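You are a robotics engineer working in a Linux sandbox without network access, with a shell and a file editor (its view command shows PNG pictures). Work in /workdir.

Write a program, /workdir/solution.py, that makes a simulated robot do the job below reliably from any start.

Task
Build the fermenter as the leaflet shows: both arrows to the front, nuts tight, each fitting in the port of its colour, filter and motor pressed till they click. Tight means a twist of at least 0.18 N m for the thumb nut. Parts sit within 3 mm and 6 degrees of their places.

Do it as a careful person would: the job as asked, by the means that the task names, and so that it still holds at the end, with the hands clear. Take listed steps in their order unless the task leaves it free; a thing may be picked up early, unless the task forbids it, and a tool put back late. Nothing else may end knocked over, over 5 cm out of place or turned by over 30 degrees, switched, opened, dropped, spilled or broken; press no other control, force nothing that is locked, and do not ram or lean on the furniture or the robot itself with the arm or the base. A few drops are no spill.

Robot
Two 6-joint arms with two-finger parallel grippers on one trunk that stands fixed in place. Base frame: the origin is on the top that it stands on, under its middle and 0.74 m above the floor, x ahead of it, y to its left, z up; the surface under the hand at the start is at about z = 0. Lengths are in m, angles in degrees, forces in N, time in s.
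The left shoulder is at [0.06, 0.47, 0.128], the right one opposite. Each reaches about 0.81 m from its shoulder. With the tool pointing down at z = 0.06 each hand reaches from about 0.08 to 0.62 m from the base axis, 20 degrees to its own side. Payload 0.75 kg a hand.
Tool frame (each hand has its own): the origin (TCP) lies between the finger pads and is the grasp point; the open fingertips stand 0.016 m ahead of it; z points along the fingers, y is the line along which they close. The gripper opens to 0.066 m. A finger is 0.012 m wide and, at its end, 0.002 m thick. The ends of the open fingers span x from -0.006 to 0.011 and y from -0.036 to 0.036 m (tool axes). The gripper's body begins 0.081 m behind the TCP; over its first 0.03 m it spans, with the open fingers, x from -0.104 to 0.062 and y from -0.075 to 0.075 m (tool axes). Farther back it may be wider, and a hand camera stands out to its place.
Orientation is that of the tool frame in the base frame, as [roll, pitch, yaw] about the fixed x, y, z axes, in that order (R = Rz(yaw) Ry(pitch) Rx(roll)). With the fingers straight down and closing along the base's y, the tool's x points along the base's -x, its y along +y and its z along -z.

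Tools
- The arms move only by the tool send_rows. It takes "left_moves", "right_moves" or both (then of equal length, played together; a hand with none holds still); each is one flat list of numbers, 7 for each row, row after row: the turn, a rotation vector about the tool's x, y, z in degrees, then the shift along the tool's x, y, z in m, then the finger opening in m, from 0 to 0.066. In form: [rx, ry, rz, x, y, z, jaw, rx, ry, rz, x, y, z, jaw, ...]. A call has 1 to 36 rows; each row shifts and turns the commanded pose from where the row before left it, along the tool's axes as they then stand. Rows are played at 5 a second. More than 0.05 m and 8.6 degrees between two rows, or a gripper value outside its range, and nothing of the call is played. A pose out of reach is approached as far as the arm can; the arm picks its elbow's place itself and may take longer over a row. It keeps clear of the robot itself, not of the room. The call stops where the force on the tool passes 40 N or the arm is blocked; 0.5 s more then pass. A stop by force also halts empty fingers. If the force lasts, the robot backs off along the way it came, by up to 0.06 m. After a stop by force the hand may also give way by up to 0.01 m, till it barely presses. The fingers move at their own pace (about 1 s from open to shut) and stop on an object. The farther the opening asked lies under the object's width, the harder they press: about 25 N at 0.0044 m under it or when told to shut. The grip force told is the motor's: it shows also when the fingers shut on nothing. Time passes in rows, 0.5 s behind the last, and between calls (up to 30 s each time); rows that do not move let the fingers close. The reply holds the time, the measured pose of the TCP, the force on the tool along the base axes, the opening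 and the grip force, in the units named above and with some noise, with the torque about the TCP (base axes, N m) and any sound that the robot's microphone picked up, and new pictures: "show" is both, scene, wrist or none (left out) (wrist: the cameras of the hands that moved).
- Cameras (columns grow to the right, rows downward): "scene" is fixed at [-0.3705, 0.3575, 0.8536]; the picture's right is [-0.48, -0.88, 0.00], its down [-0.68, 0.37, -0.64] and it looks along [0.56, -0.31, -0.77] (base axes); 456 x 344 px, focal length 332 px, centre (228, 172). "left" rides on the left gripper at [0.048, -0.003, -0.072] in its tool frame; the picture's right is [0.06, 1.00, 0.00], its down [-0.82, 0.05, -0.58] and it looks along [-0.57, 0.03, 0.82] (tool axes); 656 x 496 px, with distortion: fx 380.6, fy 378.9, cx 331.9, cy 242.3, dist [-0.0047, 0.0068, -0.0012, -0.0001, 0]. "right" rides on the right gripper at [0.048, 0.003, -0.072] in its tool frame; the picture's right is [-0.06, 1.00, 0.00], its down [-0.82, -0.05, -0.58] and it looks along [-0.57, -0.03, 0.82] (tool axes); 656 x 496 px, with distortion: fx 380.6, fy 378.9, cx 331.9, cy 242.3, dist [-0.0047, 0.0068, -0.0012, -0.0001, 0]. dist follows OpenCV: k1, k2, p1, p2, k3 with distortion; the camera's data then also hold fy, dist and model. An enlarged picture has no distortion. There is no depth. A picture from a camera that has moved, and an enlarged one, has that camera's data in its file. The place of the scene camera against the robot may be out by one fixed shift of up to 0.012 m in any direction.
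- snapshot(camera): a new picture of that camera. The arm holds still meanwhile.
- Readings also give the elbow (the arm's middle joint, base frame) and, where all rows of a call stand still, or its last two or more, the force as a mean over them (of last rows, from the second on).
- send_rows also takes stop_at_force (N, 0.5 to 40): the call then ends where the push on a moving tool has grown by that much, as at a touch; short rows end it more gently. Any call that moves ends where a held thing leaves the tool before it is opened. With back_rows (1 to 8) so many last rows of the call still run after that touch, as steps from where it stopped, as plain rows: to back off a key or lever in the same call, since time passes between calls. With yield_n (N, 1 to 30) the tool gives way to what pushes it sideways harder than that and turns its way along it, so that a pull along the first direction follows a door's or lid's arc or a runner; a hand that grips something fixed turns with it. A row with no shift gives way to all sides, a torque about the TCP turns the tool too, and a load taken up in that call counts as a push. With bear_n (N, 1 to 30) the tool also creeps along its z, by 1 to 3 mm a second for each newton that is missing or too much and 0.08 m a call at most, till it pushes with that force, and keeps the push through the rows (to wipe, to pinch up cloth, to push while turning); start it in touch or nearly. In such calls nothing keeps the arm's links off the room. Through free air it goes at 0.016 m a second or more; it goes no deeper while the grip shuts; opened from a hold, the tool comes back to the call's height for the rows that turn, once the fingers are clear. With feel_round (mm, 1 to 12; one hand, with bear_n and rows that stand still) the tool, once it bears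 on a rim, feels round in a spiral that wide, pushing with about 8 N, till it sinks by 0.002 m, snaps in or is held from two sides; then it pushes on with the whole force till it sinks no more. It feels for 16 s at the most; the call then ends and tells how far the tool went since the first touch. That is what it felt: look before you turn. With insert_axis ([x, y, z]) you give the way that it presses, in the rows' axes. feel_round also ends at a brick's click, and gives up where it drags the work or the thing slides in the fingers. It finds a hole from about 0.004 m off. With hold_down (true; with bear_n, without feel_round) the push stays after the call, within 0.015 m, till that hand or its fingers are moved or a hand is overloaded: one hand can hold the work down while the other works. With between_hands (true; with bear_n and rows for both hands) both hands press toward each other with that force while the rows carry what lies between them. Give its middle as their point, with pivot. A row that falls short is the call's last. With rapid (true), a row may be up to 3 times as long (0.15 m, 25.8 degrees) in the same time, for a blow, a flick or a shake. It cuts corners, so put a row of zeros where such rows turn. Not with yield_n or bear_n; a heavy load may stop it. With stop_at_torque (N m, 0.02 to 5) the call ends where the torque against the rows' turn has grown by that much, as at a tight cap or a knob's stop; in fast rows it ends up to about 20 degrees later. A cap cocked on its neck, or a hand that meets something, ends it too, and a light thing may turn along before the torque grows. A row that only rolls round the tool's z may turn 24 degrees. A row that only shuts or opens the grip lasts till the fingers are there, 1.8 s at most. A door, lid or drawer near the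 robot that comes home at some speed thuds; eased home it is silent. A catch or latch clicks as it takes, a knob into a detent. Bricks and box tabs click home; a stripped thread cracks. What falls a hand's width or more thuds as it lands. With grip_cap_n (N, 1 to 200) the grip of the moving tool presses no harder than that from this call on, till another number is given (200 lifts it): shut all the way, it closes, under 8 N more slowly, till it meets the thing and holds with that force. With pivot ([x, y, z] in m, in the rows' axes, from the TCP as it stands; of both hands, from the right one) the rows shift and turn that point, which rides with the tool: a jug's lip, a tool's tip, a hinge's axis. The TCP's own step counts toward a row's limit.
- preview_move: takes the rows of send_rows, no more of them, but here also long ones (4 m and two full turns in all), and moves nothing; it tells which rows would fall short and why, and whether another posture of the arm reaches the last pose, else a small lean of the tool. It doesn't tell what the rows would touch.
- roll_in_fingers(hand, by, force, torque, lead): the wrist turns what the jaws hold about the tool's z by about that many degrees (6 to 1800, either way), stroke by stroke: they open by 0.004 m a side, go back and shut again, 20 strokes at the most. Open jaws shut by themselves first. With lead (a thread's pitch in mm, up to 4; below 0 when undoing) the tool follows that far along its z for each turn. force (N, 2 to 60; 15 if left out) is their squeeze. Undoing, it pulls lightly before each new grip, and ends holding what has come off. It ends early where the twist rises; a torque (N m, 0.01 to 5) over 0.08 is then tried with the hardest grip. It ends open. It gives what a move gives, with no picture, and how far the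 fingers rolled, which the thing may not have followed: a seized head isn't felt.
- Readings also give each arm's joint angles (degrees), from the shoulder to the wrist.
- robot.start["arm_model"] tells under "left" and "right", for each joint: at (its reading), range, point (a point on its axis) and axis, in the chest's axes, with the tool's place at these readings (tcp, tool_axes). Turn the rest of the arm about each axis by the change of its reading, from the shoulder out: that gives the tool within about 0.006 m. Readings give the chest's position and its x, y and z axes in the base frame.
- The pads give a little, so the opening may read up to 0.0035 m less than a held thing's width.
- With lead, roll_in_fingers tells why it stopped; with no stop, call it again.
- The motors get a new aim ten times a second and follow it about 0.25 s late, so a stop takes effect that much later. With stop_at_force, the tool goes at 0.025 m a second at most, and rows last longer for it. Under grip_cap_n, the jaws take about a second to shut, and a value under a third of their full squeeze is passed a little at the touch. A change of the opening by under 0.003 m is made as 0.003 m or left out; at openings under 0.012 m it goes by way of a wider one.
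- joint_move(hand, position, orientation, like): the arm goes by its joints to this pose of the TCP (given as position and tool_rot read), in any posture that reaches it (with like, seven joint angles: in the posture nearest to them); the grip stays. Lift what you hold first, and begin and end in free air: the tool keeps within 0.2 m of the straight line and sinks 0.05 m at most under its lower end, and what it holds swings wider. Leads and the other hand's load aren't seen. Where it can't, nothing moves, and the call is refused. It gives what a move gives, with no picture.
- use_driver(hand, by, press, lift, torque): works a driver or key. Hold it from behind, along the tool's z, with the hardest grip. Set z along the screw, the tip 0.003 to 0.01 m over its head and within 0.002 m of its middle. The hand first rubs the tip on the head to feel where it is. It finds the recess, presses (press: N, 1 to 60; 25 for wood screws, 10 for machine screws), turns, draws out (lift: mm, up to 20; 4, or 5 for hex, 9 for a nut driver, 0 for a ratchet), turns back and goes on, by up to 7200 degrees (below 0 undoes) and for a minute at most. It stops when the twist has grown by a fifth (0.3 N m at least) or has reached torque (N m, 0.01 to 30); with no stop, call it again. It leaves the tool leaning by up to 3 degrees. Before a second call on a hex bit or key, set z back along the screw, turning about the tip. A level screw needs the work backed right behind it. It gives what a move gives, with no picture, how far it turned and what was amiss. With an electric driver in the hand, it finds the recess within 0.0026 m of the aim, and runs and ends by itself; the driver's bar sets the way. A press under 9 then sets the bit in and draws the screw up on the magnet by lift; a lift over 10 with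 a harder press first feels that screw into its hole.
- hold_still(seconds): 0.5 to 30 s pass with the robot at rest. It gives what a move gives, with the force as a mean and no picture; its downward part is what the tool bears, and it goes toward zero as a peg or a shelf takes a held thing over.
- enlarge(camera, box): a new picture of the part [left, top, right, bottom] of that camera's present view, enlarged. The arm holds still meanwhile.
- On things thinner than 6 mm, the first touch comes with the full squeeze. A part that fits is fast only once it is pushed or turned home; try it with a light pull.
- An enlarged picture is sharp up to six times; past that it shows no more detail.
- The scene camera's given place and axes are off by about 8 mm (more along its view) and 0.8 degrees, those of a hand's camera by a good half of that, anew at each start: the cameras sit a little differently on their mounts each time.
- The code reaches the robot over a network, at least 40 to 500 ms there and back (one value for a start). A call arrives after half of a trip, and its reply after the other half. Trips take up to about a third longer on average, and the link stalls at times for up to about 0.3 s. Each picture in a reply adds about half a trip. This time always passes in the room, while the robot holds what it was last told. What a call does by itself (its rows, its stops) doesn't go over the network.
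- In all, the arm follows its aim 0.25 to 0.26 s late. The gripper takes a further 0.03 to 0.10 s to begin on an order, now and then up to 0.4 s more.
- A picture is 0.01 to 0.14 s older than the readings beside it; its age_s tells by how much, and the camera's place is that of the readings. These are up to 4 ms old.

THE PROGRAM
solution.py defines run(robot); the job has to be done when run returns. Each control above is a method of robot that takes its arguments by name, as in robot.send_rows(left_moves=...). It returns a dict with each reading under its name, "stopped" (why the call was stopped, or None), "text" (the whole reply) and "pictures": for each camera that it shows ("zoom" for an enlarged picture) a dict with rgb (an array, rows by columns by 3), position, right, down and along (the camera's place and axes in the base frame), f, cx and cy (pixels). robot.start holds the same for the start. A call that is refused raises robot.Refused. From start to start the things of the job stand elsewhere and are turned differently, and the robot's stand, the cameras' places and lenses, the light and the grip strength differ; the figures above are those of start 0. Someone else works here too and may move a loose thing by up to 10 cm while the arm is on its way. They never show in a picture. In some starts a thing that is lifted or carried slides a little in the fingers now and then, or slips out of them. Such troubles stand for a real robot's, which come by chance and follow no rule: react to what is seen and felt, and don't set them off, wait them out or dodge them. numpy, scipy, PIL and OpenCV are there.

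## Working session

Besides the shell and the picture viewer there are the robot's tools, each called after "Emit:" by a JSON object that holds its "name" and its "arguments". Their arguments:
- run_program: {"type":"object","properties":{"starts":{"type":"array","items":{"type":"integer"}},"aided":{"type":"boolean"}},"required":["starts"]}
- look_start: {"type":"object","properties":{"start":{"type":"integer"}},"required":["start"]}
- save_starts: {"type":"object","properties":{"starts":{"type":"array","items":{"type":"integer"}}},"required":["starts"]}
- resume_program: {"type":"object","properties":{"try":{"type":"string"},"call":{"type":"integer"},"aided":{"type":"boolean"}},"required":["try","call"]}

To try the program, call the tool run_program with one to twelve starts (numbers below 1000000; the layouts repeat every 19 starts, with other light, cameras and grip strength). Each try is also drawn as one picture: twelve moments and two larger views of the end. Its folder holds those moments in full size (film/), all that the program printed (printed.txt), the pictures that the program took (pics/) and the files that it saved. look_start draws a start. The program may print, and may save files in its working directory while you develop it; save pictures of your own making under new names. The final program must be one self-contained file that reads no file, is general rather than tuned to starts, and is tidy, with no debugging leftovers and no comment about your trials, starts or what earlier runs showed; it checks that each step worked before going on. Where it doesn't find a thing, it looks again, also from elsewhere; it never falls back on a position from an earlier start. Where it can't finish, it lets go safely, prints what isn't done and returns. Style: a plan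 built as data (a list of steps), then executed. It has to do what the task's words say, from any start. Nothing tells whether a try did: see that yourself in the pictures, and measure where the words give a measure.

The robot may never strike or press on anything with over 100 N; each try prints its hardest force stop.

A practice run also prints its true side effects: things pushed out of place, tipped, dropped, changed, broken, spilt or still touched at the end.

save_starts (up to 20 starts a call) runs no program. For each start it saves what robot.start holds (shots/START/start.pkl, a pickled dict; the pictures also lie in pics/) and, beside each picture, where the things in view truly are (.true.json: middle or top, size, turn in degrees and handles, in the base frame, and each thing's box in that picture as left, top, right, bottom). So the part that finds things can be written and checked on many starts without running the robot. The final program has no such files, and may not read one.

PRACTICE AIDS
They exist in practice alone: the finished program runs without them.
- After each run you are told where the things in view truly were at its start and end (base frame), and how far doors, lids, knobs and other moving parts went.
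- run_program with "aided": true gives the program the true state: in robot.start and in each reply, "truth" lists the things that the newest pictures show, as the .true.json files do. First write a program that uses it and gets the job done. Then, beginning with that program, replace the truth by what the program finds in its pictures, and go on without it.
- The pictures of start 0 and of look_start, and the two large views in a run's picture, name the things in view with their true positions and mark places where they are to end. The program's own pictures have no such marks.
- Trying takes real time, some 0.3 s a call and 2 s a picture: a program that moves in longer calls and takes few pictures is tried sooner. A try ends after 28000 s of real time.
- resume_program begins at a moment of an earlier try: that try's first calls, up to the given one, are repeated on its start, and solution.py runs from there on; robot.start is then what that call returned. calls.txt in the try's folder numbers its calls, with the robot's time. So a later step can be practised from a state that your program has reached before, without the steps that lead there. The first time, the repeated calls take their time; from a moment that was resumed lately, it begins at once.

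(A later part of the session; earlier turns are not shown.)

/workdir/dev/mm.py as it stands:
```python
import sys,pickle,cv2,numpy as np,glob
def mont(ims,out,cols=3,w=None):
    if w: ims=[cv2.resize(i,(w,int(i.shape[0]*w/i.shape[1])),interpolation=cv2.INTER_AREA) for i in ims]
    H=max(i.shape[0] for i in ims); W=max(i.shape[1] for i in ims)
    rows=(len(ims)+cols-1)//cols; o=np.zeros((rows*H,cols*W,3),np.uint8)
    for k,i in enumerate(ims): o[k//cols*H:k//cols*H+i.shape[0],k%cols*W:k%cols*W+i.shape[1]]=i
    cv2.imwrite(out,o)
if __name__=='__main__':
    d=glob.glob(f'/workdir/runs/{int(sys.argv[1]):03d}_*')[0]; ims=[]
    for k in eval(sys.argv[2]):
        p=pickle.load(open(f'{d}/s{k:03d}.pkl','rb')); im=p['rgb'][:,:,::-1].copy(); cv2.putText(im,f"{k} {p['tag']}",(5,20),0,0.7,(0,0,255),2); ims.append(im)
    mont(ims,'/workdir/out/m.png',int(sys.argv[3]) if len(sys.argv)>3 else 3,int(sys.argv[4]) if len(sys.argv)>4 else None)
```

```bash
cd /workdir && cat src/45_room.py src/50_arm.py src/60_bench.py
```

```text
# ------------------------------------------------------- the hand and the room

OPEN = 0.066
ROUGH_HAND = np.array([(0, 0, -0.02, 0.055), (0, 0, -0.095, 0.08), (-0.085, 0, -0.12, 0.04), (0, 0, -0.16, 0.045)])
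FINGER_EDGE = np.array([[0.0135, 0.0188, -0.015], [0.0086, 0.0019, 0.016], [0.0086, 0, 0.016],
                        [-0.001, 0, 0.016], [-0.024, 0.0065, -0.035]])


def finger_edge(width, side):
    """A finger's outline as the hand's own camera sees it, in the tool frame."""
    return (FINGER_EDGE + width / 2 * Y) * (1, side, 1)


def finger_shape(width):
    shape = Shape()
    for side in (-1, 1):
        edge = finger_edge(width, side)
        for a, b, inward, n in zip(edge, edge[1:], (-side * Y, -X, side * Y, side * Y), (24, 2, 12, 24)):
            shape.add(a + np.outer((np.arange(n) + 0.5) / n, b - a), unit(b - a), inward, "dark")
    return shape


def finger_mask(view, mount, width):
    """The pixels that the fingers and their carriages cover."""
    mask = np.zeros(view.blind.shape, np.uint8)
    for side in (-1, 1):
        edge = view.project(apply(inv(mount), finger_edge(width, side)))
        carriage = edge[0] + (edge[1] - edge[0]) * 0.05
        root = edge[3] + (edge[4] - edge[3]) * 3
        border = side * 10 * view.size[0]
        outline = [(border, carriage[1]), carriage, *edge[1:], root, (border, root[1])]
        cv2.fillPoly(mask, [np.rint(outline).astype(np.int32)], 1)
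    return cv2.dilate(mask, np.ones((9, 9))) > 0


def hand_balls(width):
    """Balls (x, y, z, radius) that fill the hand, in the tool frame."""
    balls = [(0.052, 0, -0.08, 0.015), (-0.095, 0, -0.119, 0.03), (-0.06, 0, -0.13, 0.024),
             (-0.005, 0, -0.135, 0.04), (0, 0, -0.175, 0.04)]
    balls += [(x, y, -0.093, 0.018) for x in (-0.027, 0.010) for y in np.linspace(-0.06, 0.06, 7)]
    for back in (-0.0148, -0.011, -0.006, 0, 0.008, 0.018, 0.03, 0.043, 0.056, 0.069):
        half = np.interp(back, [-0.016, 0.042, 0.075], [0.001, 0.0123, 0.014])
        low = np.interp(back, [-0.016, 0.035, 0.056], [-0.001, -0.024, -0.029])
        high = np.interp(back, [-0.016, 0.048], [0.0086, 0.0255])
        balls += [(x, side * (width / 2 + half), -back, half)
                  for x in np.linspace(low + half, high - half, 3) for side in (-1, 1)]
    return np.array(balls)


def arm_balls(shoulder, postures, carried):
    """Centres and radii of the balls of an arm in many postures, with those its tool carries."""
    elbow, wrist, _, T = links(shoulder, postures)
    along = np.linspace(0.2, 1, 5)[:, None]
    centres = np.concatenate([shoulder + along * (elbow - shoulder)[:, None],
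                              elbow[:, None] + along * (wrist - elbow)[:, None],
                              carried[:, :3] @ np.swapaxes(T[:, :3, :3], 1, 2) + T[:, None, :3, 3]], axis=1)
    return centres, np.r_[np.full(10, 0.045), carried[:, 3]]


class Bulk:
    """The space that a thing takes up: upright drums and blocks in its frame."""

    def __init__(self, drums=(), blocks=()):
        self.drums, self.blocks = drums, blocks  # (x, low, high, radius) and (low corner, high corner)

    def distance(self, points):
        gaps = [np.stack([np.hypot(points[..., 0] - x, points[..., 1]) - radius,
                          np.abs(points[..., 2] - (low + high) / 2) - (high - low) / 2], -1)
                for x, low, high, radius in self.drums]
        gaps += [np.maximum(low - points, points - high) for low, high in self.blocks]
        return np.min([norm(np.maximum(gap, 0), axis=-1) + np.minimum(gap.max(-1), 0) for gap in gaps], axis=0)

    def balls(self):
        balls = []
        for x, low, high, radius in self.drums:
            size = min(radius, (high - low) / 2)
            for z in np.linspace(low + size, high - size, 1 + int(np.ceil((high - low - 2 * size) / 0.012))):
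                for a in np.linspace(0, 2 * np.pi, 1 + int(np.ceil(12 * (1 - size / radius))), endpoint=False):
                    balls.append((x + (radius - size) * np.cos(a), (radius - size) * np.sin(a), z, size))
        return np.array(balls)


class Thing:
    """A part or an obstacle, and where it was last seen."""

    def __init__(self, name, shape, bulk, hold=None, radius=None, T=None):
        self.name, self.shape, self.bulk, self.T = name, shape, bulk, T
        self.hold, self.radius = hold, radius  # where along its axis it is gripped, and its radius there
        self.mark = None


def fitting(name):
    drums = dict(condenser=[(0, 0, 0.060, 0.0113), (0, 0.060, 0.074, 0.005)],
                 filter=[(0, 0, 0.014, 0.0068), (0, 0.014, 0.023, 0.0125), (0, 0.023, 0.035, 0.003)]
                 ).get(name, [(0, 0, CAP_TOP, 0.01), (0, CAP_TOP, 0.040, 0.003)])
    hold, radius = dict(condenser=(0.044, 0.0113), filter=(0.0185, 0.0125)).get(name, (0.017, 0.01))
    if name in RODS:
        drums.append((0, -RODS[name][0], 0, RODS[name][1]))
    return Thing(name, fitting_shape(name), Bulk(drums), hold, radius)


def inventory():
    studs = [(x, *drum) for x in (-STUD_OUT, STUD_OUT) for drum in ((0, RIM, 0.011), (RIM, STUD_TOP, 0.003))]
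    lugs = [(x, 0, PLATE_TOP, 0.015) for x in (-STUD_OUT, STUD_OUT)]
    board = [((-0.21, -0.1 + 0.1 * k / 12, 0), (0.21, 0.1, 0.265 * (k + 1) / 12)) for k in range(12)]
    things = [
        Thing("stand", stand_shape(), Bulk([(0, 0, RIM, 0.06)] + studs, [((-0.095, -0.083, 0), (0.095, 0.08, 0.03))])),
        Thing("holder", holder_shape(SLOTS), Bulk(blocks=[((-0.085, -0.055, 0), (0.085, 0.055, HOLDER_TOP))])),
        Thing("leaflet", None, Bulk(blocks=board)),
        Thing("shaft", shaft_shape(), Bulk([(0, 0, 0.006, 0.047), (0, 0, 0.07, 0.022), (0, 0.07, SHAFT_TOP, 0.005)]),
              0.127, 0.005),
        Thing("plate", plate_shape(), Bulk([(0, 0, PLATE_TOP, 0.06), (0, PLATE_TOP, BOSS_TOP, 0.013)] + lugs),
              0.022, 0.013),
        Thing("motor", motor_shape(), Bulk([(0, 0, MOTOR_TOP, 0.018), (0, MOTOR_TOP, 0.084, 0.003)]), 0.06, 0.018),
        *(Thing(name, nut_shape(), Bulk([(0, 0, NUT_TOP, 0.0135)]), 0.012, 0.0135) for name in NUTS),
        *map(fitting, SLOTS)]
    return {thing.name: thing for thing in things}


# ------------------------------------------------------------------- an arm


class Trouble(Exception):
    """A step did not go as it should."""


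def eased(count):
    """Shares of a way, for so many rows, that start and end gently."""
    return (1 - np.cos(np.pi * np.arange(1, count + 1) / count)) / 2


def between(A, B, shares):
    """Poses on the straight way from A to B."""
    turn = rotvec(inv(A) @ B)
    return np.array([pose(A[:3, :3] @ rot(s * turn), A[:3, 3] + s * (B - A)[:3, 3]) for s in shares])


def steps_between(poses):
    """The turns (degrees) and shifts that lead from each pose to the next."""
    steps = inv(poses[:-1]) @ poses[1:]
    return np.c_[np.degrees(Rotation.from_matrix(steps[:, :3, :3]).as_rotvec()), steps[:, :3, 3]]


class Arm:
    """Brings one tool to true poses in spite of its joints' sag and friction."""

    SAG = np.array([0, -0.7, -0.5, 0, 0, 0])  # how far a joint's command lies from where it comes to
    FRICTION = np.array([0.04, 0.42, 0.2, 0.08, 0.1, 0.0])  # and how much further before it moves
    STIFFNESS = np.radians([43, 265, 227, 78, 37, 10])  # N m a degree

    def __init__(self, robot, side):
        self.robot, self.side, self.jaw, self.load = robot, side, OPEN, None
        self.shoulder = np.add(robot.start["chest position"], robot.start["arm_model"][side]["point"][1])
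        self.read(robot.start)
        self.first_view = View(robot.start["pictures"][side])
        self.model = ArmModel(self.shoulder, inv(forward(self.shoulder, self.q)) @ self.first_view.told)
        self.sag, self.aim = self.SAG, self.q + self.SAG

    def read(self, reply):
        R = Rotation.from_euler("xyz", reply[self.side + "_tool_rot"], degrees=True).as_matrix()
        self.q = backward(self.shoulder, pose(R, reply[self.side + "_position"]))
        self.width = reply[self.side + "_width"]
        self.force = np.array(reply[self.side + "_contact_force"])
        return reply

    def tool(self):
        return self.model.tool(self.q)

    def send(self, rows, **options):
        rows = np.c_[rows, np.full(len(rows), self.jaw)]
        return self.read(self.robot.send_rows(**{self.side + "_moves": rows.ravel().tolist()}, **options))

    def grip(self, jaw, **options):
        self.jaw = jaw
        return self.send(np.zeros((1, 6)), **options)

    def play(self, aims, **options):
        """Commands the joints to one aim after the other."""
        rows, self.aim = steps_between(forward(self.shoulder, np.vstack([self.aim, aims]))), aims[-1]
        for part in np.array_split(rows, int(np.ceil(len(rows) / 36))):
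            reply = self.send(part, **options)
            if reply["stopped"]:
                self.aim = self.q
                break
        return reply

    def follow(self, postures, free=True, **options):
        """Leads the joints through postures; in free air it also learns their present sag."""
        before, lead, aims, anchor = self.q, self.aim - self.q, [], self.q
        for posture in postures:
            moving = np.abs(posture - anchor) > 0.05
            lead = np.where(moving, self.sag + self.FRICTION * np.sign(posture - anchor), lead)
            anchor = np.where(moving, posture, anchor)
            aims.append(anchor + lead)
        reply = self.play(aims, **options)
        if free and not reply["stopped"]:
            lag, way = self.aim - self.q, np.sign(lead - self.sag)
            dragged = ((self.q - before) * way > 0.06) & (np.abs(self.q - before) < 8)
            self.sag = np.where(dragged, lag - way * self.FRICTION,
                                np.clip(self.sag, lag - self.FRICTION, lag + self.FRICTION))
        return reply

    def line(self, T, pace=0.012, **options):
        """Goes straight to a pose, at a mean of pace metres a row."""
        step = twist(inv(self.tool()) @ T)
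        count = int(np.ceil(max(norm(step[3:]) / pace, np.degrees(norm(step[:3])) / 4, 1)))
        return self.follow(self.model.joints(between(self.tool(), T, [*eased(count), 1])), **options)

    def settle(self, T, tip=(0, 0, 0), within=0.0006):
        """Corrects until a point of the tool frame is where the pose T has it."""
        for _ in range(2):
            if np.degrees(norm(rotvec(inv(T) @ self.tool()))) > 0.6:
                self.line(T)
        for _ in range(7):
            miss = apply(T, tip) - apply(self.tool(), tip)
            if norm(miss[:2]) < within and abs(miss[2]) < 2 * within:
                return
            self.line(shift(*miss) @ self.tool())

    def press(self, force, point, rows=4):
        """Bears down with so many newtons at a point that rests on something."""
        torques = joint_twists(self.shoulder, self.q).T @ np.r_[np.cross(point, -force * Z), -force * Z]
        aim = self.q + self.sag + torques / self.STIFFNESS + self.FRICTION * np.tanh(torques)
        return self.play(self.aim + np.outer([*eased(rows), 1], aim - self.aim))


# ------------------------------------------------- the bench: seeing and moving

PAD = np.array([0, 0, 0.008])  # the middle of the pads' touch, in the tool frame


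def levelled(T):
    """A pose with its axis set upright or flat, whichever is nearer."""
    axis = T[:3, 2]
    true = np.sign(axis[2]) * Z if abs(axis[2]) > 0.7 else axis * (1, 1, 0)
    return pose(swing(axis, true) @ T[:3, :3], T[:3, 3])


def room_spread(T, turn, move):
    """Covariance of a thing's twist, from spreads along the base axes."""
    A = adjoint(inv(pose(T)))
    return A @ spread(np.array(turn), np.array(move)) @ A.T


class Bench:
    """Both arms, and what they know of the things on the table."""

    def __init__(self, robot):
        self.robot, self.things = robot, inventory()
        self.arms = [Arm(robot, side) for side in ("left", "right")]
        self.calibration = Calibration([arm.model for arm in self.arms])
        foot = Bulk([(0, 0, 0.025, 0.105), (0, 0, 0.09, 0.075), (0, 0, 0.16, 0.055)])
        self.fixtures = [Thing("trunk", None, Bulk([(0, 0, 0.1, 0.052), (0, 0, 1, 0.03)]), T=pose())]
        self.fixtures += [Thing("foot", None, foot, T=shift(*arm.shoulder[:2])) for arm in self.arms]

    def partner(self, arm):
        return self.arms[1 - self.arms.index(arm)]

    # Seeing

    def look(self, arm, around=None, span=0.09):
        """A hand's picture; given a point, enlarged to what lies within span of it."""
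        if around is None:
            view = View(self.robot.snapshot(camera=arm.side)["pictures"][arm.side])
        else:
            point, lens = apply(inv(arm.model.camera(arm.q)[0]), around), arm.first_view
            half = np.clip(span * lens.K[0, 0] / point[2] / lens.size[1], 0.1, 0.5) * lens.size
            middle = np.clip(lens.project(point), half, lens.size - half)
            box = np.r_[middle - half, middle + half].astype(int).tolist()
            view = View(self.robot.enlarge(camera=arm.side, box=box)["pictures"]["zoom"])
        view.arm, view.q = arm, backward(arm.shoulder, view.told @ inv(arm.model.nominal_mount))
        view.place = arm.model.camera(view.q)[0]
        view.blind = finger_mask(view, arm.model.mount(), arm.width)
        return view

    def learn_fingers(self, view):
        """Finds where the camera sits against the fingers."""
        model, shape = view.arm.model, finger_shape(view.arm.width)
        view.blind[:] = False
        doubt = adjoint(model.nominal_mount) @ spread(0.35, 0.004) @ adjoint(model.nominal_mount).T
        rough = match(view, shape, inv(model.nominal_mount), doubt, 45)
        fit = refine(view, shape, inv(model.nominal_mount), doubt, rough.T, (12, 8, 6, 4, 3, 2, 1.4, 1, 1))
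        if fit.good(0.6):
            self.calibration.add_fingers(model, fit)
        view.place, view.blind = model.camera(view.q)[0], finger_mask(view, model.mount(), view.arm.width)
        return fit

    def fit(self, view, thing, T, unsure, turned=1.0):
        """Fits a thing that is thought to rest at T, give or take unsure metres and turned degrees."""
        doubt = self.calibration.doubt(view.arm.model, view.q, T)
        doubt += room_spread(T, (0.3, 0.3, turned), (unsure, unsure, 0.0007))
        seen = inv(view.place) @ T
        reach = 2.5 * np.sqrt(np.linalg.eigvalsh(doubt[3:, 3:])[-1]) * view.K[0, 0] / norm(seen[:3, 3])
        return match(view, thing.shape, seen, doubt, np.clip(reach, 6, 45))

    def note(self, view, thing, fit, landmark=False):
        """Takes a fit as a thing's place; a landmark also corrects the arm's model."""
        if landmark:
            T = levelled(view.place @ fit.T)
            if thing.mark is None:
                thing.mark = self.calibration.new_mark(pose(T, (*T[:2, 3], 0)))
            self.calibration.add_sighting(view.arm.model, view.q, thing.mark, fit)
            view.place = view.arm.model.camera(view.q)[0]
        thing.T = levelled(view.place @ fit.T)

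    # Moving

    def carried(self, width, part=None, grip=None):
        """The balls of a hand, with those of a part that has the pose grip in it."""
        if part is None:
            return hand_balls(width)
        balls = part.bulk.balls()
        return np.vstack([hand_balls(width), np.c_[apply(grip, balls[:, :3]), balls[:, 3]]])

    def clearance(self, arm, postures, carried, ignore=(), partner_at=()):
        """The least gap to anything, and to the other arm in some postures, for each posture."""
        centres, radii = arm_balls(arm.shoulder, postures + np.degrees(arm.model.errors[:6]), carried)
        centres = apply(arm.model.base(), centres)
        gaps = centres[..., 2].copy()
        for thing in [*self.things.values(), *self.fixtures]:
            if thing.T is not None and thing not in ignore:
                first = 10 if thing in self.fixtures[1:] else 0
                distance = thing.bulk.distance(apply(inv(thing.T), centres[:, first:]))
                gaps[:, first:] = np.minimum(gaps[:, first:], distance)
        for q in partner_at:
            others, sizes = arm_balls(self.partner(arm).shoulder, q[None], ROUGH_HAND)
            gaps = np.minimum(gaps, (norm(centres[:, :, None] - others[0], axis=-1) - sizes - 0.02).min(-1))
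        return (gaps - radii).min(1)

    def strain(self, arm, poses, carried, ignore=(), partner_at=(), least=0.001):
        """How ill each tool pose suits an arm: infinite where it can't be taken."""
        q = arm.model.joints(poses)
        slack = np.minimum(q - JOINT_LOW, JOINT_HIGH - q).min(1)
        able = (slack > 0) & (norm((poses[:, :3, 3] - arm.shoulder)[:, :2], axis=1) > 0.12)
        cost = np.full(len(q), np.inf)
        if able.any():
            q, gap = q[able], self.clearance(arm, q[able], carried, ignore, partner_at)
            cost[able] = np.where(gap < least, np.inf, 0.006 / np.clip(gap, 0.001, 0.02))
            cost[able] += 6 / np.clip(slack[able] + 3, 3, 20) + (q[:, 3] / 50) ** 2 + (q[:, 5] / 150) ** 2
        return cost

    def route(self, arm, goal):
        """Corner postures of a clear way to the posture goal."""
        carried, other = self.carried(arm.width, *(arm.load or ())), [self.partner(arm).q]
        ends = np.array([arm.q, goal])
        end_gaps = self.clearance(arm, ends, carried, (), other) - 0.0015
        end_points = forward(arm.shoulder, ends)[:, :3, 3]

        def length(a, b):
            return norm((a - b) * (1, 1.2, 0.8, 0.5, 0.5, 0.3))

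        def clear(a, b, margin, ramp):
            way = np.linspace(a, b, 2 + int(length(a, b) / 1.5))
            gone = norm(forward(arm.shoulder, way)[:, None, :3, 3] - end_points, axis=-1)
            needed = np.minimum(margin, (end_gaps + ramp * gone).min(1))
            return np.all(self.clearance(arm, way, carried, (), other) >= needed)

        def raised(q):
            T, outward = forward(arm.shoulder, q), rz(q[0])[:, 0]
            poses = [shift(*(up * Z + out * outward)) @ T for up in (0.03, 0.07, 0.12, 0.18, 0.25)
                     for out in (0, -0.05, -0.13, 0.05)]
            lifted = [q - (0, angle, 0, 0, 0, 0) for angle in (5, 12, 20)]
            return [p for p in [*backward(arm.shoulder, np.array(poses)), *lifted]
                    if np.all((p > JOINT_LOW) & (p < JOINT_HIGH))]

        for rule in ((0.025, 0.3), (0.015, 0.1), (0.005, 0.0)):
            if clear(*ends, *rule):
                return [goal]
            outs, ins = ([q] + [p for p in raised(q) if clear(q, p, *rule)] for q in ends)
            pairs = sorted(((a, b) for a in outs for b in ins),
                           key=lambda pair: length(ends[0], pair[0]) + length(*pair) + length(pair[1], goal))
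            for a, b in pairs[::1 + len(pairs) // 120]:
                if clear(a, b, *rule):
                    return [a, b, goal]
        raise Trouble(f"the {arm.side} arm has no clear way")

    def travel(self, arm, T):
        """Brings the tool to a pose by a way that keeps clear of everything."""
        start, postures = arm.q, []
        for corner in self.route(arm, arm.model.joints(T)):
            steps = steps_between(forward(arm.shoulder, np.linspace(start, corner, 11)))
            count = 10 * max(norm(steps[:, :3], axis=1).max() / 4.8, norm(steps[:, 3:], axis=1).max() / 0.025)
            postures += list(start + np.outer(eased(int(np.ceil(count))), corner - start))
            start = corner
        arm.aim, arm.sag = arm.aim - arm.sag + arm.SAG, arm.SAG
        stopped = arm.follow(postures + [start])["stopped"]
        if stopped:
            raise Trouble(f"the {arm.side} arm was stopped: {stopped}")

    def park(self, arm):
        outward = 15 * np.sign(arm.shoulder[1])
        home = pose(rz(outward) @ ry(170), arm.shoulder + rz(outward) @ (0.23, 0, 0.19))
        if norm(arm.tool()[:3, 3] - home[:3, 3]) > 0.05:
            self.travel(arm, home)

    def viewpoint(self, arm, point, distance, avoid=()):
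        """A tool pose from which the camera sees a point, from another side than the poses in avoid."""
        aim = arm.model.mount() @ pose(rx(8)) @ shift(z=distance)
        poses = np.array([pose(rz(spin) @ ry(180 - tilt), point) @ shift(*-aim[:3, 3])
                          for spin in range(0, 360, 15) for tilt in (-20, -10, 0, 10, 20, 30)])
        cost = self.strain(arm, poses, hand_balls(OPEN), least=0.02) + 4 * (1 + poses[:, 2, 2])
        for other in avoid:
            cost += 0.1 / (0.01 + norm(poses[:, :3, 0] - other[:3, 0], axis=1) ** 2 / 4)
        return poses[np.argmin(cost)] if np.isfinite(cost.min()) else None

    def watchpoint(self, arm, point, along, partner_at):
        """A tool pose from which the camera sees a point from the side, best along a given line."""
        aims = [apply(arm.model.mount() @ pose(rx(-10)), distance * Z) for distance in (0.25, 0.31, 0.38)]
        poses = np.array([pose(rz(spin) @ ry(180 - tilt), point) @ shift(*-aim)
                          for spin in range(0, 360, 10) for tilt in (5, 15, 25) for aim in aims])
        sight = unit((poses @ arm.model.mount())[:, :3, 3] - point)
        cost = self.strain(arm, poses, hand_balls(OPEN), (), partner_at, 0.03) + 4 * (1 - (sight @ along) ** 2)
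        cost += 2 * norm(poses[:, :3, 3] - point, axis=1) + norm(poses - arm.tool(), axis=(1, 2)) / 2
        return poses[np.argmin(cost)] if np.isfinite(cost.min()) else None
```

```bash
cd /workdir && cat dev/dbg.py dev/e2.py dev/e3.py dev/v.py dev/lib.py
```

```text
# ================================================================== DEV ONLY
import pickle, time, traceback, os
np.set_printoptions(linewidth=200, suppress=True)
class Spy:
    def __init__(s, robot):
        s._r = robot; s.start = robot.start; s.Refused = robot.Refused; s.n = 0; s.truth = {}; s.last_truth=[]
        s.f = open('calls.log', 'a'); s.eat(robot.start)
    def eat(s, r):
        if r.get('truth') is not None: s.last_truth = r['truth']
        for t in r.get('truth') or []:
            s.truth.setdefault(t['name'], []).append(t)
    def __getattr__(s, name):
        if name.startswith('__'): raise AttributeError(name)
        def f(**k):
            r = getattr(s._r, name)(**k); s.n += 1; s.eat(r)
            kk = {a: (len(b) // 7 if a.endswith('_moves') else b) for a, b in k.items()}
            side = k.get('hand') or k.get('camera') or ('left' if 'left_moves' in k else 'right')
            extra = [l for l in r['text'].split('\n') if not l.startswith(('left', 'right', 'chest', 'time_s')) and l.strip()]
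            print(s.n, name, kk, {a[len(side)+1:]: r[a] for a in r if a.startswith(side) and 'elbow' not in a and 'joint' not in a}, r['stopped'], extra, file=s.f, flush=True)
            for cam, p in (r.get('pictures') or {}).items():
                s.pic = dict(p, truth=r.get('truth'), cam=k.get('camera'), n=s.n)
            return r
        return f
def log(*a):
    print(SPY.n, *a, file=open('log.txt', 'a'))
def fmt(T): return f"p{(T[:3,3]*1000).round(1)} ax{np.degrees(T[:2,2]).round(1)} yaw{heading(T[:3,0]):.1f}"
def dtw(A,B): return (twist(inv(A)@B)*[57.3,57.3,57.3,1e3,1e3,1e3]).round(1)
_look = Bench.look
def look(self, arm, *a, **k):
    v = _look(self, arm, *a, **k); v.n = SPY.n; v.im = v.rgb[:, :, ::-1].copy()
    os.makedirs('v', exist_ok=True)
    e = cv2.morphologyEx(v.blind.astype(np.uint8), cv2.MORPH_GRADIENT, np.ones((2, 2))) > 0; v.im[e] = (255, 128, 0)
    cv2.putText(v.im, f"{v.n} {arm.side}", (5, 490), 0, 0.7, (0, 255, 255), 2)
    cv2.imwrite(f'v/{v.n:04d}.jpg', v.im)
    p = dict(SPY.pic); p['rgb'] = cv2.imencode('.png', p['rgb'])[1]
    pickle.dump(dict(pic=p, place=v.place, q=v.q, width=arm.width, model=arm.model.__dict__, things={n: t.T for n, t in self.things.items()},
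                     load=arm.load and (arm.load[0].name, arm.load[1])), open(f'v/{v.n:04d}.pkl', 'wb'))
    return v
Bench.look = look
def paint(v, shape, fit):
    if not hasattr(v, 'im'): return
    _, p, px, n, k = v.samples(shape, fit.T)
    if len(p) == 0: return
    off, st = nearest_edges(v, px, n, k, 1)
    for q, o, s in zip(px, off, st): cv2.circle(v.im, tuple(np.rint(q * 16).astype(int)), 14, (0, 255, 0) if abs(o) < .9 and s > .2 else (0, 0, 255), -1, cv2.LINE_AA, 4)
    cv2.imwrite(f'v/{v.n:04d}.jpg', v.im, [cv2.IMWRITE_JPEG_QUALITY, 90])
NAMES = {'stand': 'fermenter stand', 'holder': 'probe holder', 'leaflet': 'leaflet', 'shaft': 'stirrer shaft', 'plate': 'head plate', 'motor': 'stirrer motor',
         'first nut': 'thumb nut', 'second nut': 'thumb nut', 'yellow': 'temperature probe', 'blue': 'oxygen probe', 'red': 'acidity probe', 'green': 'air pipe', 'condenser': 'condenser', 'filter': 'air filter'}
def true_now(name):
    return [(t['centre'], t['yaw'], t['tilt'], t['foot_top_z']) for t in SPY.last_truth if t['name'] == NAMES[name]]
_fit = Bench.fit
def fit_(self, view, thing, T, *a, **k):
    f = _fit(self, view, thing, T, *a, **k); paint(view, thing.shape, f)
    log('  fit', thing.name, f'{f.hits}/{f.count}', fmt(view.place @ f.T), 'd', ((view.place @ f.T - T)[:3, 3] * 1000).round(1), true_now(thing.name))
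    return f
Bench.fit = fit_
def save_state(b, tag):
    for o in [b, *b.arms]: o.robot = None
    def plain(o): return o
    class P(pickle.Pickler):
        def reducer_override(self, o):
            if type(o).__name__ in globals() and type(o) is globals()[type(o).__name__] and hasattr(o, '__dict__'):
                import types
                return types.SimpleNamespace, (), dict(o.__dict__, _cls=type(o).__name__)
            return NotImplemented
    P(open(f'state_{tag}.pkl', 'wb')).dump(b)
    for o in [b, *b.arms]: o.robot = SPY
    log('STATE', tag)
def load_state(path):
    import types
    memo = {}
    def conv(o):
        if id(o) in memo: return memo[id(o)]
        if isinstance(o, types.SimpleNamespace):
            n = object.__new__(globals()[o._cls]); memo[id(o)] = n
            for k, v in o.__dict__.items(): setattr(n, k, conv(v))
            return n
        if isinstance(o, dict): return {k: conv(v) for k, v in o.items()}
        if isinstance(o, (list, tuple)): return type(o)(conv(v) for v in o)
        return o
    b = conv(pickle.load(open(path, 'rb')))
    for o in [b, *b.arms]: o.robot = SPY
    return b
def grasp(part, tilt, spin):
    return pose(rz(spin) @ ry(180 - tilt), part.hold * Z) @ shift(*-PAD)
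def setup(b):
    for n in ('stand','holder','leaflet','shaft','plate','motor'):
        t=SPY.truth[NAMES[n]][0]; b.things[n].T=pose(rz(t['yaw']),(*t['centre'][:2],0))
        if n=='motor': b.things[n].T=pose(rz(t['yaw'])@ry(90),t['centre'])@shift(z=-0.0415)
    for n,t in zip(NUTS,SPY.truth['thumb nut']): b.things[n].T=shift(*t['centre'][:2])
    for n,at in SLOTS.items(): b.things[n].T=b.things['holder'].T@shift(*at,HOLDER_TOP)
    for a in b.arms:
        v=b.look(a); f=b.learn_fingers(v); paint(v,finger_shape(a.width),f); log('fingers',f.hits,f.count)
    for a,names in zip(b.arms[::-1],(('holder','stand'),('stand','plate'))):
        b.park(b.partner(a))
        for n in names:
            th=b.things[n]; used=[]
            for k in range(2):
                T=b.viewpoint(a,th.T[:3,3]+Z*(0.01 if n=='plate' else 0.11),0.2 if n=='plate' else 0.27,used); used.append(T)
                b.travel(a,T); v=b.look(a)
                f=b.fit(v,th,th.T,0.004,2)
                if f.good(0.7): b.note(v,th,f,True); log('   ->',fmt(th.T))
    for n,at in SLOTS.items(): b.things[n].T=b.things['holder'].T@shift(*at,HOLDER_TOP)
    sc=np.r_[[57.3]*9,[1e3]*3,[57.3]*3,[1e3]*3]
    for a in b.arms: log((a.model.errors*sc).round(1))

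def plan(b,part,goal,lift,stroke,tilts,keyed=False,arms=None,hosts=()):
    best=(np.inf,); spins=np.arange(0,360,10); w=2*part.radius
    for arm in arms or b.arms:
        for tilt in tilts:
            G=np.array([grasp(part,tilt,s) for s in spins]); H=hand_balls(w+0.01)
            pick=b.strain(arm,part.T@G,H,[part])+b.strain(arm,shift(z=lift)@part.T@G,H,[part])
            put=b.strain(arm,goal@G,hand_balls(w+0.006),[part])+b.strain(arm,shift(z=stroke+0.015)@goal@G,H,[part])
            c=pick[:,None]+1.5*put[None]+(tilt/15)**2
            if keyed: c=np.where(np.eye(len(spins))>0,c,np.inf)
            i,j=np.unravel_index(np.argmin(c),c.shape)
            if c[i,j]<best[0]: best=(c[i,j],arm,G[i],G[j],tilt,spins[i],spins[j])
    log('plan',part.name,round(best[0],2),best[1].side,best[4:]); return best[1:4]
def in_hand(b,v,arm,turn=3,move=0.002):
    part,G=arm.load; M=arm.model.mount()
    A=adjoint(inv(G)@shift(*PAD))
    f=match(v,part.shape,inv(M)@G,A@spread(np.array([turn/2,turn,turn/2]),np.array([move,move/2,move]))@A.T,8)
    paint(v,part.shape,f); N=M@f.T
    log('  hand',part.name,f'{f.hits}/{f.count}',dtw(shift(*PAD),N@inv(G)@shift(*PAD)),fmt(v.place@f.T),true_now(part.name))
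    if f.good(0.5): arm.load=(part,N)
    v.screens.append((part.shape,inv(M)@arm.load[1]))
def pick(b,arm,part,G,lift,jaw=0.0,gap=0.02):
    b.park(b.partner(arm)); arm.jaw=OPEN
    top=part.bulk.balls()[:,2].max()-part.hold
    b.travel(arm,shift(z=top+0.035)@part.T@G); v=b.look(arm)
    f=b.fit(v,part,part.T,0.004,1 if part.name=='plate' else 0.01)
    if f.good(0.55): b.note(v,part,f)
    T=part.T@G; arm.jaw=2*part.radius+gap
    arm.line(shift(z=top+0.012)@T); arm.settle(shift(z=top+0.012)@T,PAD,0.0012); arm.line(T,0.006); arm.settle(T,PAD)
    arm.grip(jaw); log('closed',arm.width)
    arm.load=(part,inv(arm.tool())@part.T); part.T=None
    arm.line(shift(z=lift)@arm.tool(),0.007); log('lifted',arm.width)
    in_hand(b,b.look(arm),arm)
def tool_for(arm,P,keyed):
    G=arm.load[1]
    if keyed: return P@inv(G)
    now=arm.tool()@G
    return pose(swing(now[:3,2],P[:3,2])@now[:3,:3],P[:3,3])@inv(G)
def where(arm,P,tipz=0):
    D=inv(P)@arm.tool()@arm.load[1]; return f'tip{((apply(D,tipz*Z)-tipz*Z)*1000).round(1)} ax{np.degrees(D[:2,2]).round(1)} yaw{heading(D[:3,0]):.1f} F{arm.force} w{arm.width}'
def hover(b,arm,G2,host,seat,stroke,tipz=0,keyed=False,heights=(0.012,0.004)):
    b.travel(arm,shift(z=stroke+0.015)@host.T@seat@G2)
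    for h in heights:
        T=tool_for(arm,shift(z=stroke+h)@host.T@seat,keyed); arm.line(T); arm.settle(T,apply(arm.load[1],tipz*Z),0.001)
        v=b.look(arm); in_hand(b,v,arm,1.5,0.001)
        f=b.fit(v,host,host.T,0.001,0.3)
        if f.good(0.65,80): b.note(v,host,f)
    T=tool_for(arm,shift(z=stroke+h)@host.T@seat,keyed); arm.settle(T,apply(arm.load[1],tipz*Z)); log('hover',where(arm,host.T@seat,tipz))
def lower(b,arm,host,seat,hs,tipz=0,keyed=False):
    T=tool_for(arm,host.T@seat,keyed)
    for h in hs:
        r=arm.line(shift(z=h)@T,0.005,free=False); log(f'low {h*1000:.0f}',where(arm,host.T@seat,tipz),r['stopped'])
def release(b,arm,up=0.05,gap=0.012):
    part,G=arm.load; part.T=levelled(arm.tool()@G); arm.load=None
    arm.grip(min(OPEN,2*part.radius+gap)); arm.line(shift(z=up)@arm.tool(),0.008)
    arm.grip(OPEN); v=b.look(arm); f=b.fit(v,part,part.T,0.002)
    return v,f
def guard(f):
    def run(robot):
        global SPY
        SPY=Spy(robot)
        try: f()
        except Exception: log(traceback.format_exc()[-1200:]); print('EXC')
    return run
@guard
def run():
    b=load_state('/workdir/runs/017_start14/state_filter.pkl'); SPY.n=330; th=b.things
    plate=th['plate']; W=b.arms[0]; part=th['motor']; n='motor'
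    seat=shift(z=0.016); stroke=0.028
    arm,G,G2=plan(b,part,plate.T@seat,0.05,stroke,(-70,-60,-50,-40,40,50,60,70),arms=b.arms[1:])
    E=shift(z=stroke+0.02)@plate.T@seat@G2; mid=(plate.T@seat)[:3,3]+Z*(0.05)
    b.travel(W,b.watchpoint(W,mid,E[:3,1],[arm.q,arm.model.joints(E),arm.model.joints(plate.T@seat@G2)]))
    arm.jaw=OPEN; T=part.T@G
    b.travel(arm,pose(T,apply(part.T,0.04*Z))@shift(*-apply(arm.model.mount()@pose(rx(12)),0.19*Z))); v=b.look(arm)
    f=b.fit(v,part,part.T,0.004,3); b.note(v,part,f)
    T=part.T@G; arm.jaw=2*part.radius+0.02
    b.travel(arm,shift(z=0.04)@T); arm.line(T,0.006); arm.settle(T,PAD)
    arm.grip(0); arm.load=(part,inv(arm.tool())@part.T); part.T=None
    arm.line(shift(z=0.05)@arm.tool(),0.007); G0=arm.load; in_hand(b,b.look(arm),arm); arm.load=G0
    b.travel(arm,E); v=b.look(arm); in_hand(b,v,arm); arm.load=G0; f=b.fit(v,plate,plate.T,0.001,0.3)
    v=b.look(W,mid,0.09); paint(v,part.shape,Fit(inv(v.place)@arm.tool()@arm.load[1])); log('side',n,fmt(arm.tool()@arm.load[1]),true_now(n))
    T=tool_for(arm,shift(z=stroke+0.003)@plate.T@seat,False); arm.line(T); arm.settle(T,arm.load[1][:3,3]); save_state(b,n+'h')
    lower(b,arm,plate,seat,[stroke-0.009,0.012])
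    for F in (4,4,8,12,16,20,24):
        r=arm.press(F,(arm.tool()@arm.load[1])[:3,3]); log('press',F,where(arm,plate.T@seat),r.get('heard'))
        if 'heard' in r['text']: break
    v=b.look(W,mid,0.07); paint(v,part.shape,Fit(inv(v.place)@arm.tool()@arm.load[1])); log('side',n,fmt(arm.tool()@arm.load[1]),true_now(n))
    arm.press(0,mid)
    release(b,arm,gap=0.012); save_state(b,n)
import sys,glob,cv2
sys.path.insert(0,'/workdir/dev')
from mm import mont
d=sorted(glob.glob(f'/workdir/runs/{sys.argv[1]}*'))[0]
fs=sorted(glob.glob(d+'/v/*.jpg'))
sel=sys.argv[2] if len(sys.argv)>2 else '0-9999'
out=[]
for part in sel.split(','):
    lo,hi=(part.split('-')+[part])[:2]
    out+=[f for f in fs if int(lo)<=int(f[-8:-4])<=int(hi)]
ims=[cv2.imread(f) for f in out]
if len(sys.argv)>5:
    l,t,r,b=eval(sys.argv[5]); ims=[i[t:b,l:r].copy() for i in ims]
    for i,f in zip(ims,out): cv2.putText(i,f[-8:-4],(3,14),0,0.45,(0,255,255),1)
mont(ims,'/workdir/out/m.png',int(sys.argv[3]) if len(sys.argv)>3 else 3,int(sys.argv[4]) if len(sys.argv)>4 else 500)
print(len(ims))
import sys,pickle,glob,os,time
sys.path.insert(0,'/workdir/dev')
for f in sorted(glob.glob('/workdir/src/*.py')): exec(compile(open(f).read(),f,'exec'))
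from mm import mont
np.set_printoptions(linewidth=200,suppress=True)
def load(d,k): return pickle.load(open(f'/workdir/runs/{d}/s{k:03d}.pkl','rb'))
def darkfingers(v):
    dark=(v.lab[...,0]<30).astype(np.uint8); n,l=cv2.connectedComponents(dark)
    m=np.isin(l,[x for x in (l[270,10],l[280,645],l[470,60],l[470,610]) if x>0]).astype(np.uint8)
    v.blind=cv2.dilate(m,np.ones((9,9)))>0
def draw(v,shape,T,im=None,sc=1):
    im=cv2.resize(v.rgb[:,:,::-1],None,fx=sc,fy=sc,interpolation=cv2.INTER_CUBIC) if im is None else im
    _,p,px,n,k=v.samples(shape,T)
    if len(p)==0: return im
    off,st=nearest_edges(v,px,n,k,1)
    for q,o,s in zip(px,off,st): cv2.circle(im,tuple(np.rint(((q+.5)*sc-.5)*16).astype(int)),16,(0,255,0) if abs(o)<.9 and s>.2 else (0,0,255),-1,cv2.LINE_AA,4)
    return im
def crop(v,shape,T,size=480,text=None):
    _,p,px,n,k=v.samples(shape,T)
    if len(p)<2: px=np.array([[0,0],v.size])
    lo=px.min(0)-20; hi=px.max(0)+20; c=(lo+hi)/2; h=(hi-lo).max()/2; sc=size/2/h
    im=draw(v,shape,T,sc=sc); im=cv2.getRectSubPix(im,(size,size),tuple((c*sc).tolist()))
    if text: cv2.putText(im,text,(4,16),0,0.55,(255,0,255),2)
    return im
def truth(p,name):
    for t in p['truth']:
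        if t['name']==name: return t
import types
def vload(run,n):
    d=pickle.load(open(sorted(glob.glob(f'/workdir/runs/{run}*'))[0]+f'/v/{n:04d}.pkl','rb')); p=d['pic']; p['rgb']=cv2.imdecode(p['rgb'],1)
    v=View(p); v.place=d['place']; v.q=d['q']; m=object.__new__(ArmModel); m.__dict__.update(d['model']); v.model=m
    v.blind=finger_mask(v,m.mount(),d['width']); v.d=d; v.truth=p['truth']; v.n=n; return v
```

View /workdir/start0/pics/000_scene.png

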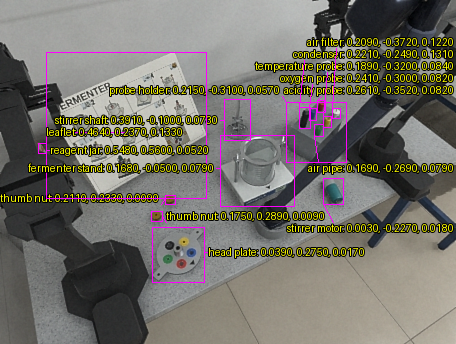

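```bash
cd /workdir && ls runs | head -50; cat runs/018_start14/log.txt | tail -30; cat runs/017_start14/log.txt | head -70
```

```text
002_start14
003_start0
004_start14
005_start3
005_start5
005_start7
006_start0
006_start6
006_start9
007_start14
008_start14
009_start14
010_start14
011_start14
012_start14
013_start14
014_start14
015_start14
016_start14
017_start14
018_start14
019_start14
330 plan motor 17.39 right (-40, np.int64(180), np.int64(80))
334   fit motor 121/150 p[ 102.9 -291.6   17.9] ax[-52.5  22.9] yaw-11.7 d [-0.   1.3 -0.1] [([0.065, -0.276, 0.018], 156.0, 90, [0.0, 0.036])]
341   hand motor 11/27 [ 0.2 -0.1  0.1  1.1  0.3 -0.6] p[ 102.4 -293.3   65.3] ax[-52.3  23.3] yaw-56.1 [([0.065, -0.278, 0.066], -177.0, 90, [0.048, 0.084])]
343   hand motor 14/25 [-0.   0.5 -0.   1.3 -0.2 -2.1] p[170.6 -50.5 202.9] ax[-0.3  1.4] yaw169.6 [([0.172, -0.05, 0.244], -11.0, 1, [0.202, 0.286])]
343   fit plate 38/79 p[167.7 -49.3 138.3] ax[-0.  0.] yaw-90.5 d [-0.6 -0.3 -0.1] [([0.168, -0.05, 0.155], -90.0, 0, [0.138, 0.173])]
344 side motor p[171.  -50.2 200.4] ax[-0.8  1.5] yaw169.6 [([0.172, -0.05, 0.244], -11.0, 1, [0.202, 0.286])]
347 STATE motorh
348 low 19 tip[ 0.9 -0.2 21. ] ax[-0.1  0. ] yaw-99.8 F[ 9.4 15.2  2.2] w0.035 None
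349 low 12 tip[ 1.7 -1.4 14.3] ax[-0.2  0.3] yaw-99.7 F[4.3 7.4 1.8] w0.035 None
350 press 4 tip[ 0.8 -1.7 12.4] ax[0.2 0.4] yaw-99.5 F[ 2.2  6.1 -1.4] w0.035 None
351 press 4 tip[ 0.4 -1.6 10.6] ax[0.3 0.5] yaw-99.5 F[5.9 9.9 2.9] w0.035 None
352 press 8 tip[ 0.4 -1.7  7.3] ax[0.2 0.6] yaw-99.7 F[5.4 9.5 6.1] w0.035 None
353 press 12 tip[ 0. -2.  7.] ax[0.5 0.7] yaw-100.2 F[ 6.   7.9 14.4] w0.035 None
354 press 16 tip[-0.2 -2.   6.9] ax[0.5 0.6] yaw-100.6 F[ 4.6  6.4 18.8] w0.035 None
355 press 20 tip[-0.4 -2.3  6.6] ax[1.  0.4] yaw-100.9 F[ 4.6  5.5 21.1] w0.035 None
356 press 24 tip[-2.  -1.6  5.4] ax[1.3 0.3] yaw-101.6 F[ 2.7  4.5 22.8] w0.035 snap
357 side motor p[166.8 -47.  159.7] ax[ 0.2 -1.3] yaw167.8 [([0.168, -0.049, 0.204], -13.0, 0, [0.162, 0.246])]
362   fit motor 21/133 p[154.1 -42.2 159.6] ax[0.1 0.3] yaw167.6 d [-12.7   4.7  -0.1] [([0.168, -0.049, 0.204], -13.0, 0, [0.162, 0.246])]
362 STATE motor
174 plan yellow 3.96 right (0, np.int64(100), np.int64(180))
177   fit yellow 56/56 p[ 275.1 -331.6  104.6] ax[0.1 0. ] yaw-63.5 d [ 0.  -0.6  0.5] [([0.276, -0.332, 0.084], -63.0, 0, [0.024, 0.144])]
185   fit plate 237/262 p[168.2 -49.  138.6] ax[-0.1  0. ] yaw-90.6 d [0.2 0.5 0.1] [([0.168, -0.05, 0.155], -91.0, 0, [0.138, 0.173])]
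186 side yellow p[179.4 -80.3 246.7] ax[0.5 0.3] yaw-10.9 [([0.179, -0.08, 0.226], -10.0, 0, [0.166, 0.286])]
189 STATE yellowh
190 low 71 tip[-0.8 -0.7 71.8] ax[-0.1 -0. ] yaw79.7 F[ 4.1 13.5  5.3] w0.0185 None
191 low 10 tip[-0.7 -0.3 12.6] ax[-0.  -0.1] yaw79.5 F[0.7 2.3 4.9] w0.0185 None
192 low -5 tip[-1.1 -0.1  0.7] ax[ 0.5 -0.3] yaw79.6 F[ 1.3  3.7 13.3] w0.0185 None
196   fit yellow 27/56 p[177.9 -80.8 147.3] ax[-0. -0.] yaw-11.0 d [0.  0.3 0. ] [([0.178, -0.082, 0.127], -11.0, 0, [0.066, 0.187])]
196 STATE yellow
196 plan blue 4.67 right (0, np.int64(150), np.int64(110))
199   fit blue 56/56 p[ 325.5 -306.2  104.5] ax[-0.  0.] yaw-63.5 d [ 0.3 -0.1  0.4] [([0.326, -0.306, 0.082], -63.0, 0, [0.019, 0.144])]
206   fit plate 229/309 p[167.9 -49.1 138.5] ax[-0.1  0.1] yaw-90.7 d [-0.3 -0.1 -0.1] [([0.168, -0.05, 0.155], -91.0, 0, [0.138, 0.173])]
207 side blue p[140.5 -70.4 250.8] ax[-0.1  0.1] yaw-130.2 [([0.141, -0.071, 0.227], -130.0, 0, [0.165, 0.29])]
211 STATE blueh
212 low 76 tip[-0.9  0.4 79.2] ax[0.3 0. ] yaw-39.4 F[ 3.1 13.3  5.6] w0.0188 None
213 low 10 tip[-1.2  0.4 15.6] ax[ 0.5 -0.1] yaw-39.5 F[1.  1.7 5.2] w0.0188 None
214 low -5 tip[-1.1  0.5  1.4] ax[ 0.4 -0.2] yaw-39.4 F[-0.4  0.5  4.3] w0.0188 None
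218   fit blue 26/56 p[140.  -68.3 147.5] ax[-0. -0.] yaw-130.1 d [-0.5 -0.1 -0.3] [([0.141, -0.069, 0.124], -129.0, 0, [0.061, 0.187])]
218 STATE blue
218 plan red 4.62 right (0, np.int64(90), np.int64(220))
221   fit red 56/56 p[ 350.  -355.   103.8] ax[-0. -0.] yaw-63.5 d [ 0.2  0.3 -0.3] [([0.351, -0.355, 0.082], -63.0, 0, [0.019, 0.144])]
232   fit plate 179/249 p[168.4 -49.  138.4] ax[0.  0.1] yaw-90.7 d [ 0.5  0.1 -0.1] [([0.168, -0.05, 0.155], -91.0, 0, [0.138, 0.173])]
233 side red p[140.8 -28.3 257.1] ax[ 0.2 -0.7] yaw39.2 [([0.141, -0.029, 0.234], 40.0, 1, [0.171, 0.297])]
239 STATE redh
240 low 76 tip[-0.3  0.1 78. ] ax[ 0.1 -0.1] yaw129.8 F[ 2.  17.7  6.7] w0.0185 None
241 low 10 tip[-0.4 -1.  10.6] ax[0.2 0.2] yaw130.0 F[0.3 4.8 1.5] w0.0185 None
242 low -5 tip[-0.9 -0.1  0.8] ax[0.4 0.1] yaw129.8 F[0.2 3.6 4.5] w0.0185 None
246   fit red 24/56 p[141.5 -28.1 146.8] ax[ 0. -0.] yaw39.1 d [ 0.2  0.3 -0.4] [([0.141, -0.029, 0.124], 40.0, 0, [0.061, 0.186])]
246 STATE red
246 plan green 4.77 right (0, np.int64(110), np.int64(150))
250   fit green 56/56 p[ 250.6 -282.4  104.3] ax[ 0. -0.] yaw-63.5 d [ 0.1 -0.5  0.2] [([0.251, -0.283, 0.079], -63.0, 0, [0.014, 0.144])]
259   fit plate 173/237 p[168.  -49.3 138.2] ax[-0.   0.1] yaw-90.7 d [-0.4 -0.4 -0.1] [([0.168, -0.05, 0.155], -91.0, 0, [0.138, 0.173])]
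260 side green p[182.4 -17.4 257.4] ax[0.  0.1] yaw-50.7 [([0.183, -0.018, 0.232], -49.0, 0, [0.167, 0.297])]
264 STATE greenh
265 low 81 tip[-0.6  0.6 81.7] ax[0.1 0. ] yaw40.0 F[ 4.7 19.6  7.8] w0.0185 None
266 low 10 tip[-1.1  0.1 10.7] ax[0.1 0. ] yaw40.0 F[ 3.3 15.   3.8] w0.0185 None
267 low -5 tip[-1.9  0.1  0.9] ax[ 0.5 -0.1] yaw40.0 F[ 3.9 13.5  6.3] w0.0185 None
271   fit green 25/56 p[179.2 -16.7 146.8] ax[-0. -0.] yaw-50.7 d [ 0.3 -0.7 -0.3] [([0.18, -0.017, 0.121], -49.0, 0, [0.056, 0.186])]
271 STATE green
271 plan condenser 3.38 right (0, np.int64(110), np.int64(170))
274   fit condenser 43/66 p[ 300.6 -256.9  103.7] ax[-0.1 -0.1] yaw-63.5 d [ 0.  -0.1 -0.4] [([0.301, -0.257, 0.131], -63.0, 0, [0.084, 0.178])]
288   fit plate 182/293 p[168.3 -49.  138.4] ax[-0.   0.2] yaw-90.7 d [0.3 0.3 0.1] [([0.168, -0.05, 0.155], -91.0, 0, [0.138, 0.173])]
289 side condenser p[202.9 -50.2 188. ] ax[-0.5 -0. ] yaw-30.9 [([0.204, -0.051, 0.215], -30.0, 0, [0.168, 0.262])]
293 STATE condenserh
294 low 11 tip[-0.5  0.  11.4] ax[ 0.1 -0. ] yaw59.8 F[ 5.3 15.7  4.2] w0.0216 None
295 low -5 tip[-1.   0.1  0.1] ax[ 0.5 -0.1] yaw59.7 F[ 2.8 12.7  6.5] w0.0216 None
299   fit condenser 24/64 p[202.4 -51.6 146.6] ax[-0.1  0. ] yaw-31.0 d [ 0.  -2.9  0.2] [([0.203, -0.05, 0.173], -30.0, 0, [0.126, 0.22])]
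299 STATE condenser
299 plan filter 3.76 right (0, np.int64(80), np.int64(200))
302   fit filter 49/65 p[ 299.8 -380.6  104.4] ax[-0.  0.] yaw-63.5 d [ 0.2 -0.3  0.3] [([0.301, -0.381, 0.122], 117.0, 0, [0.104, 0.139])]
311   fit plate 150/267 p[168.2 -49.  138.5] ax[0.  0.1] yaw-90.7 d [-0.1 -0.   0.1] [([0.168, -0.05, 0.155], -91.0, 0, [0.138, 0.173])]
312 side filter p[183.8 -16.3 208.7] ax[ 0.4 -0.1] yaw29.1 [([0.184, -0.017, 0.223], -150.0, 0, [0.206, 0.241])]
320 STATE filterh
321 low 1 tip[-0.9 -0.1  3.7] ax[ 0.4 -0.1] yaw119.7 F[ 3.5 13.6  9.5] w0.0235 None
322 low -5 tip[-1.3  0.1  3.4] ax[ 1.3 -0.3] yaw119.7 F[ 1.2  8.  16.8] w0.0235 None
323 low -9 tip[-1.3  0.1  3.4] ax[ 1.7 -0.3] yaw119.8 F[ 1.7  6.9 19.3] w0.0235 None
324 low -13 tip[-1.7  0.2  3.1] ax[ 2.2 -0.4] yaw119.9 F[-2.  -6.  14.8] w0.0235 None
325 low -17 tip[-2.   0.7  2.9] ax[ 2.7 -0.6] yaw119.9 F[-0.6 -3.7 19.3] w0.0235 None
326 low -21 tip[-3.1  0.5  1.8] ax[ 3.1 -0.6] yaw119.9 F[ 1.2  5.  28.6] w0.0235 None
330   fit filter 63/70 p[178.4 -17.1 177.2] ax[0.  0.1] yaw29.2 d [-1.3 -3.4 -1. ] [([0.178, -0.018, 0.194], -152.0, 0, [0.176, 0.211])]
330 STATE filter
```

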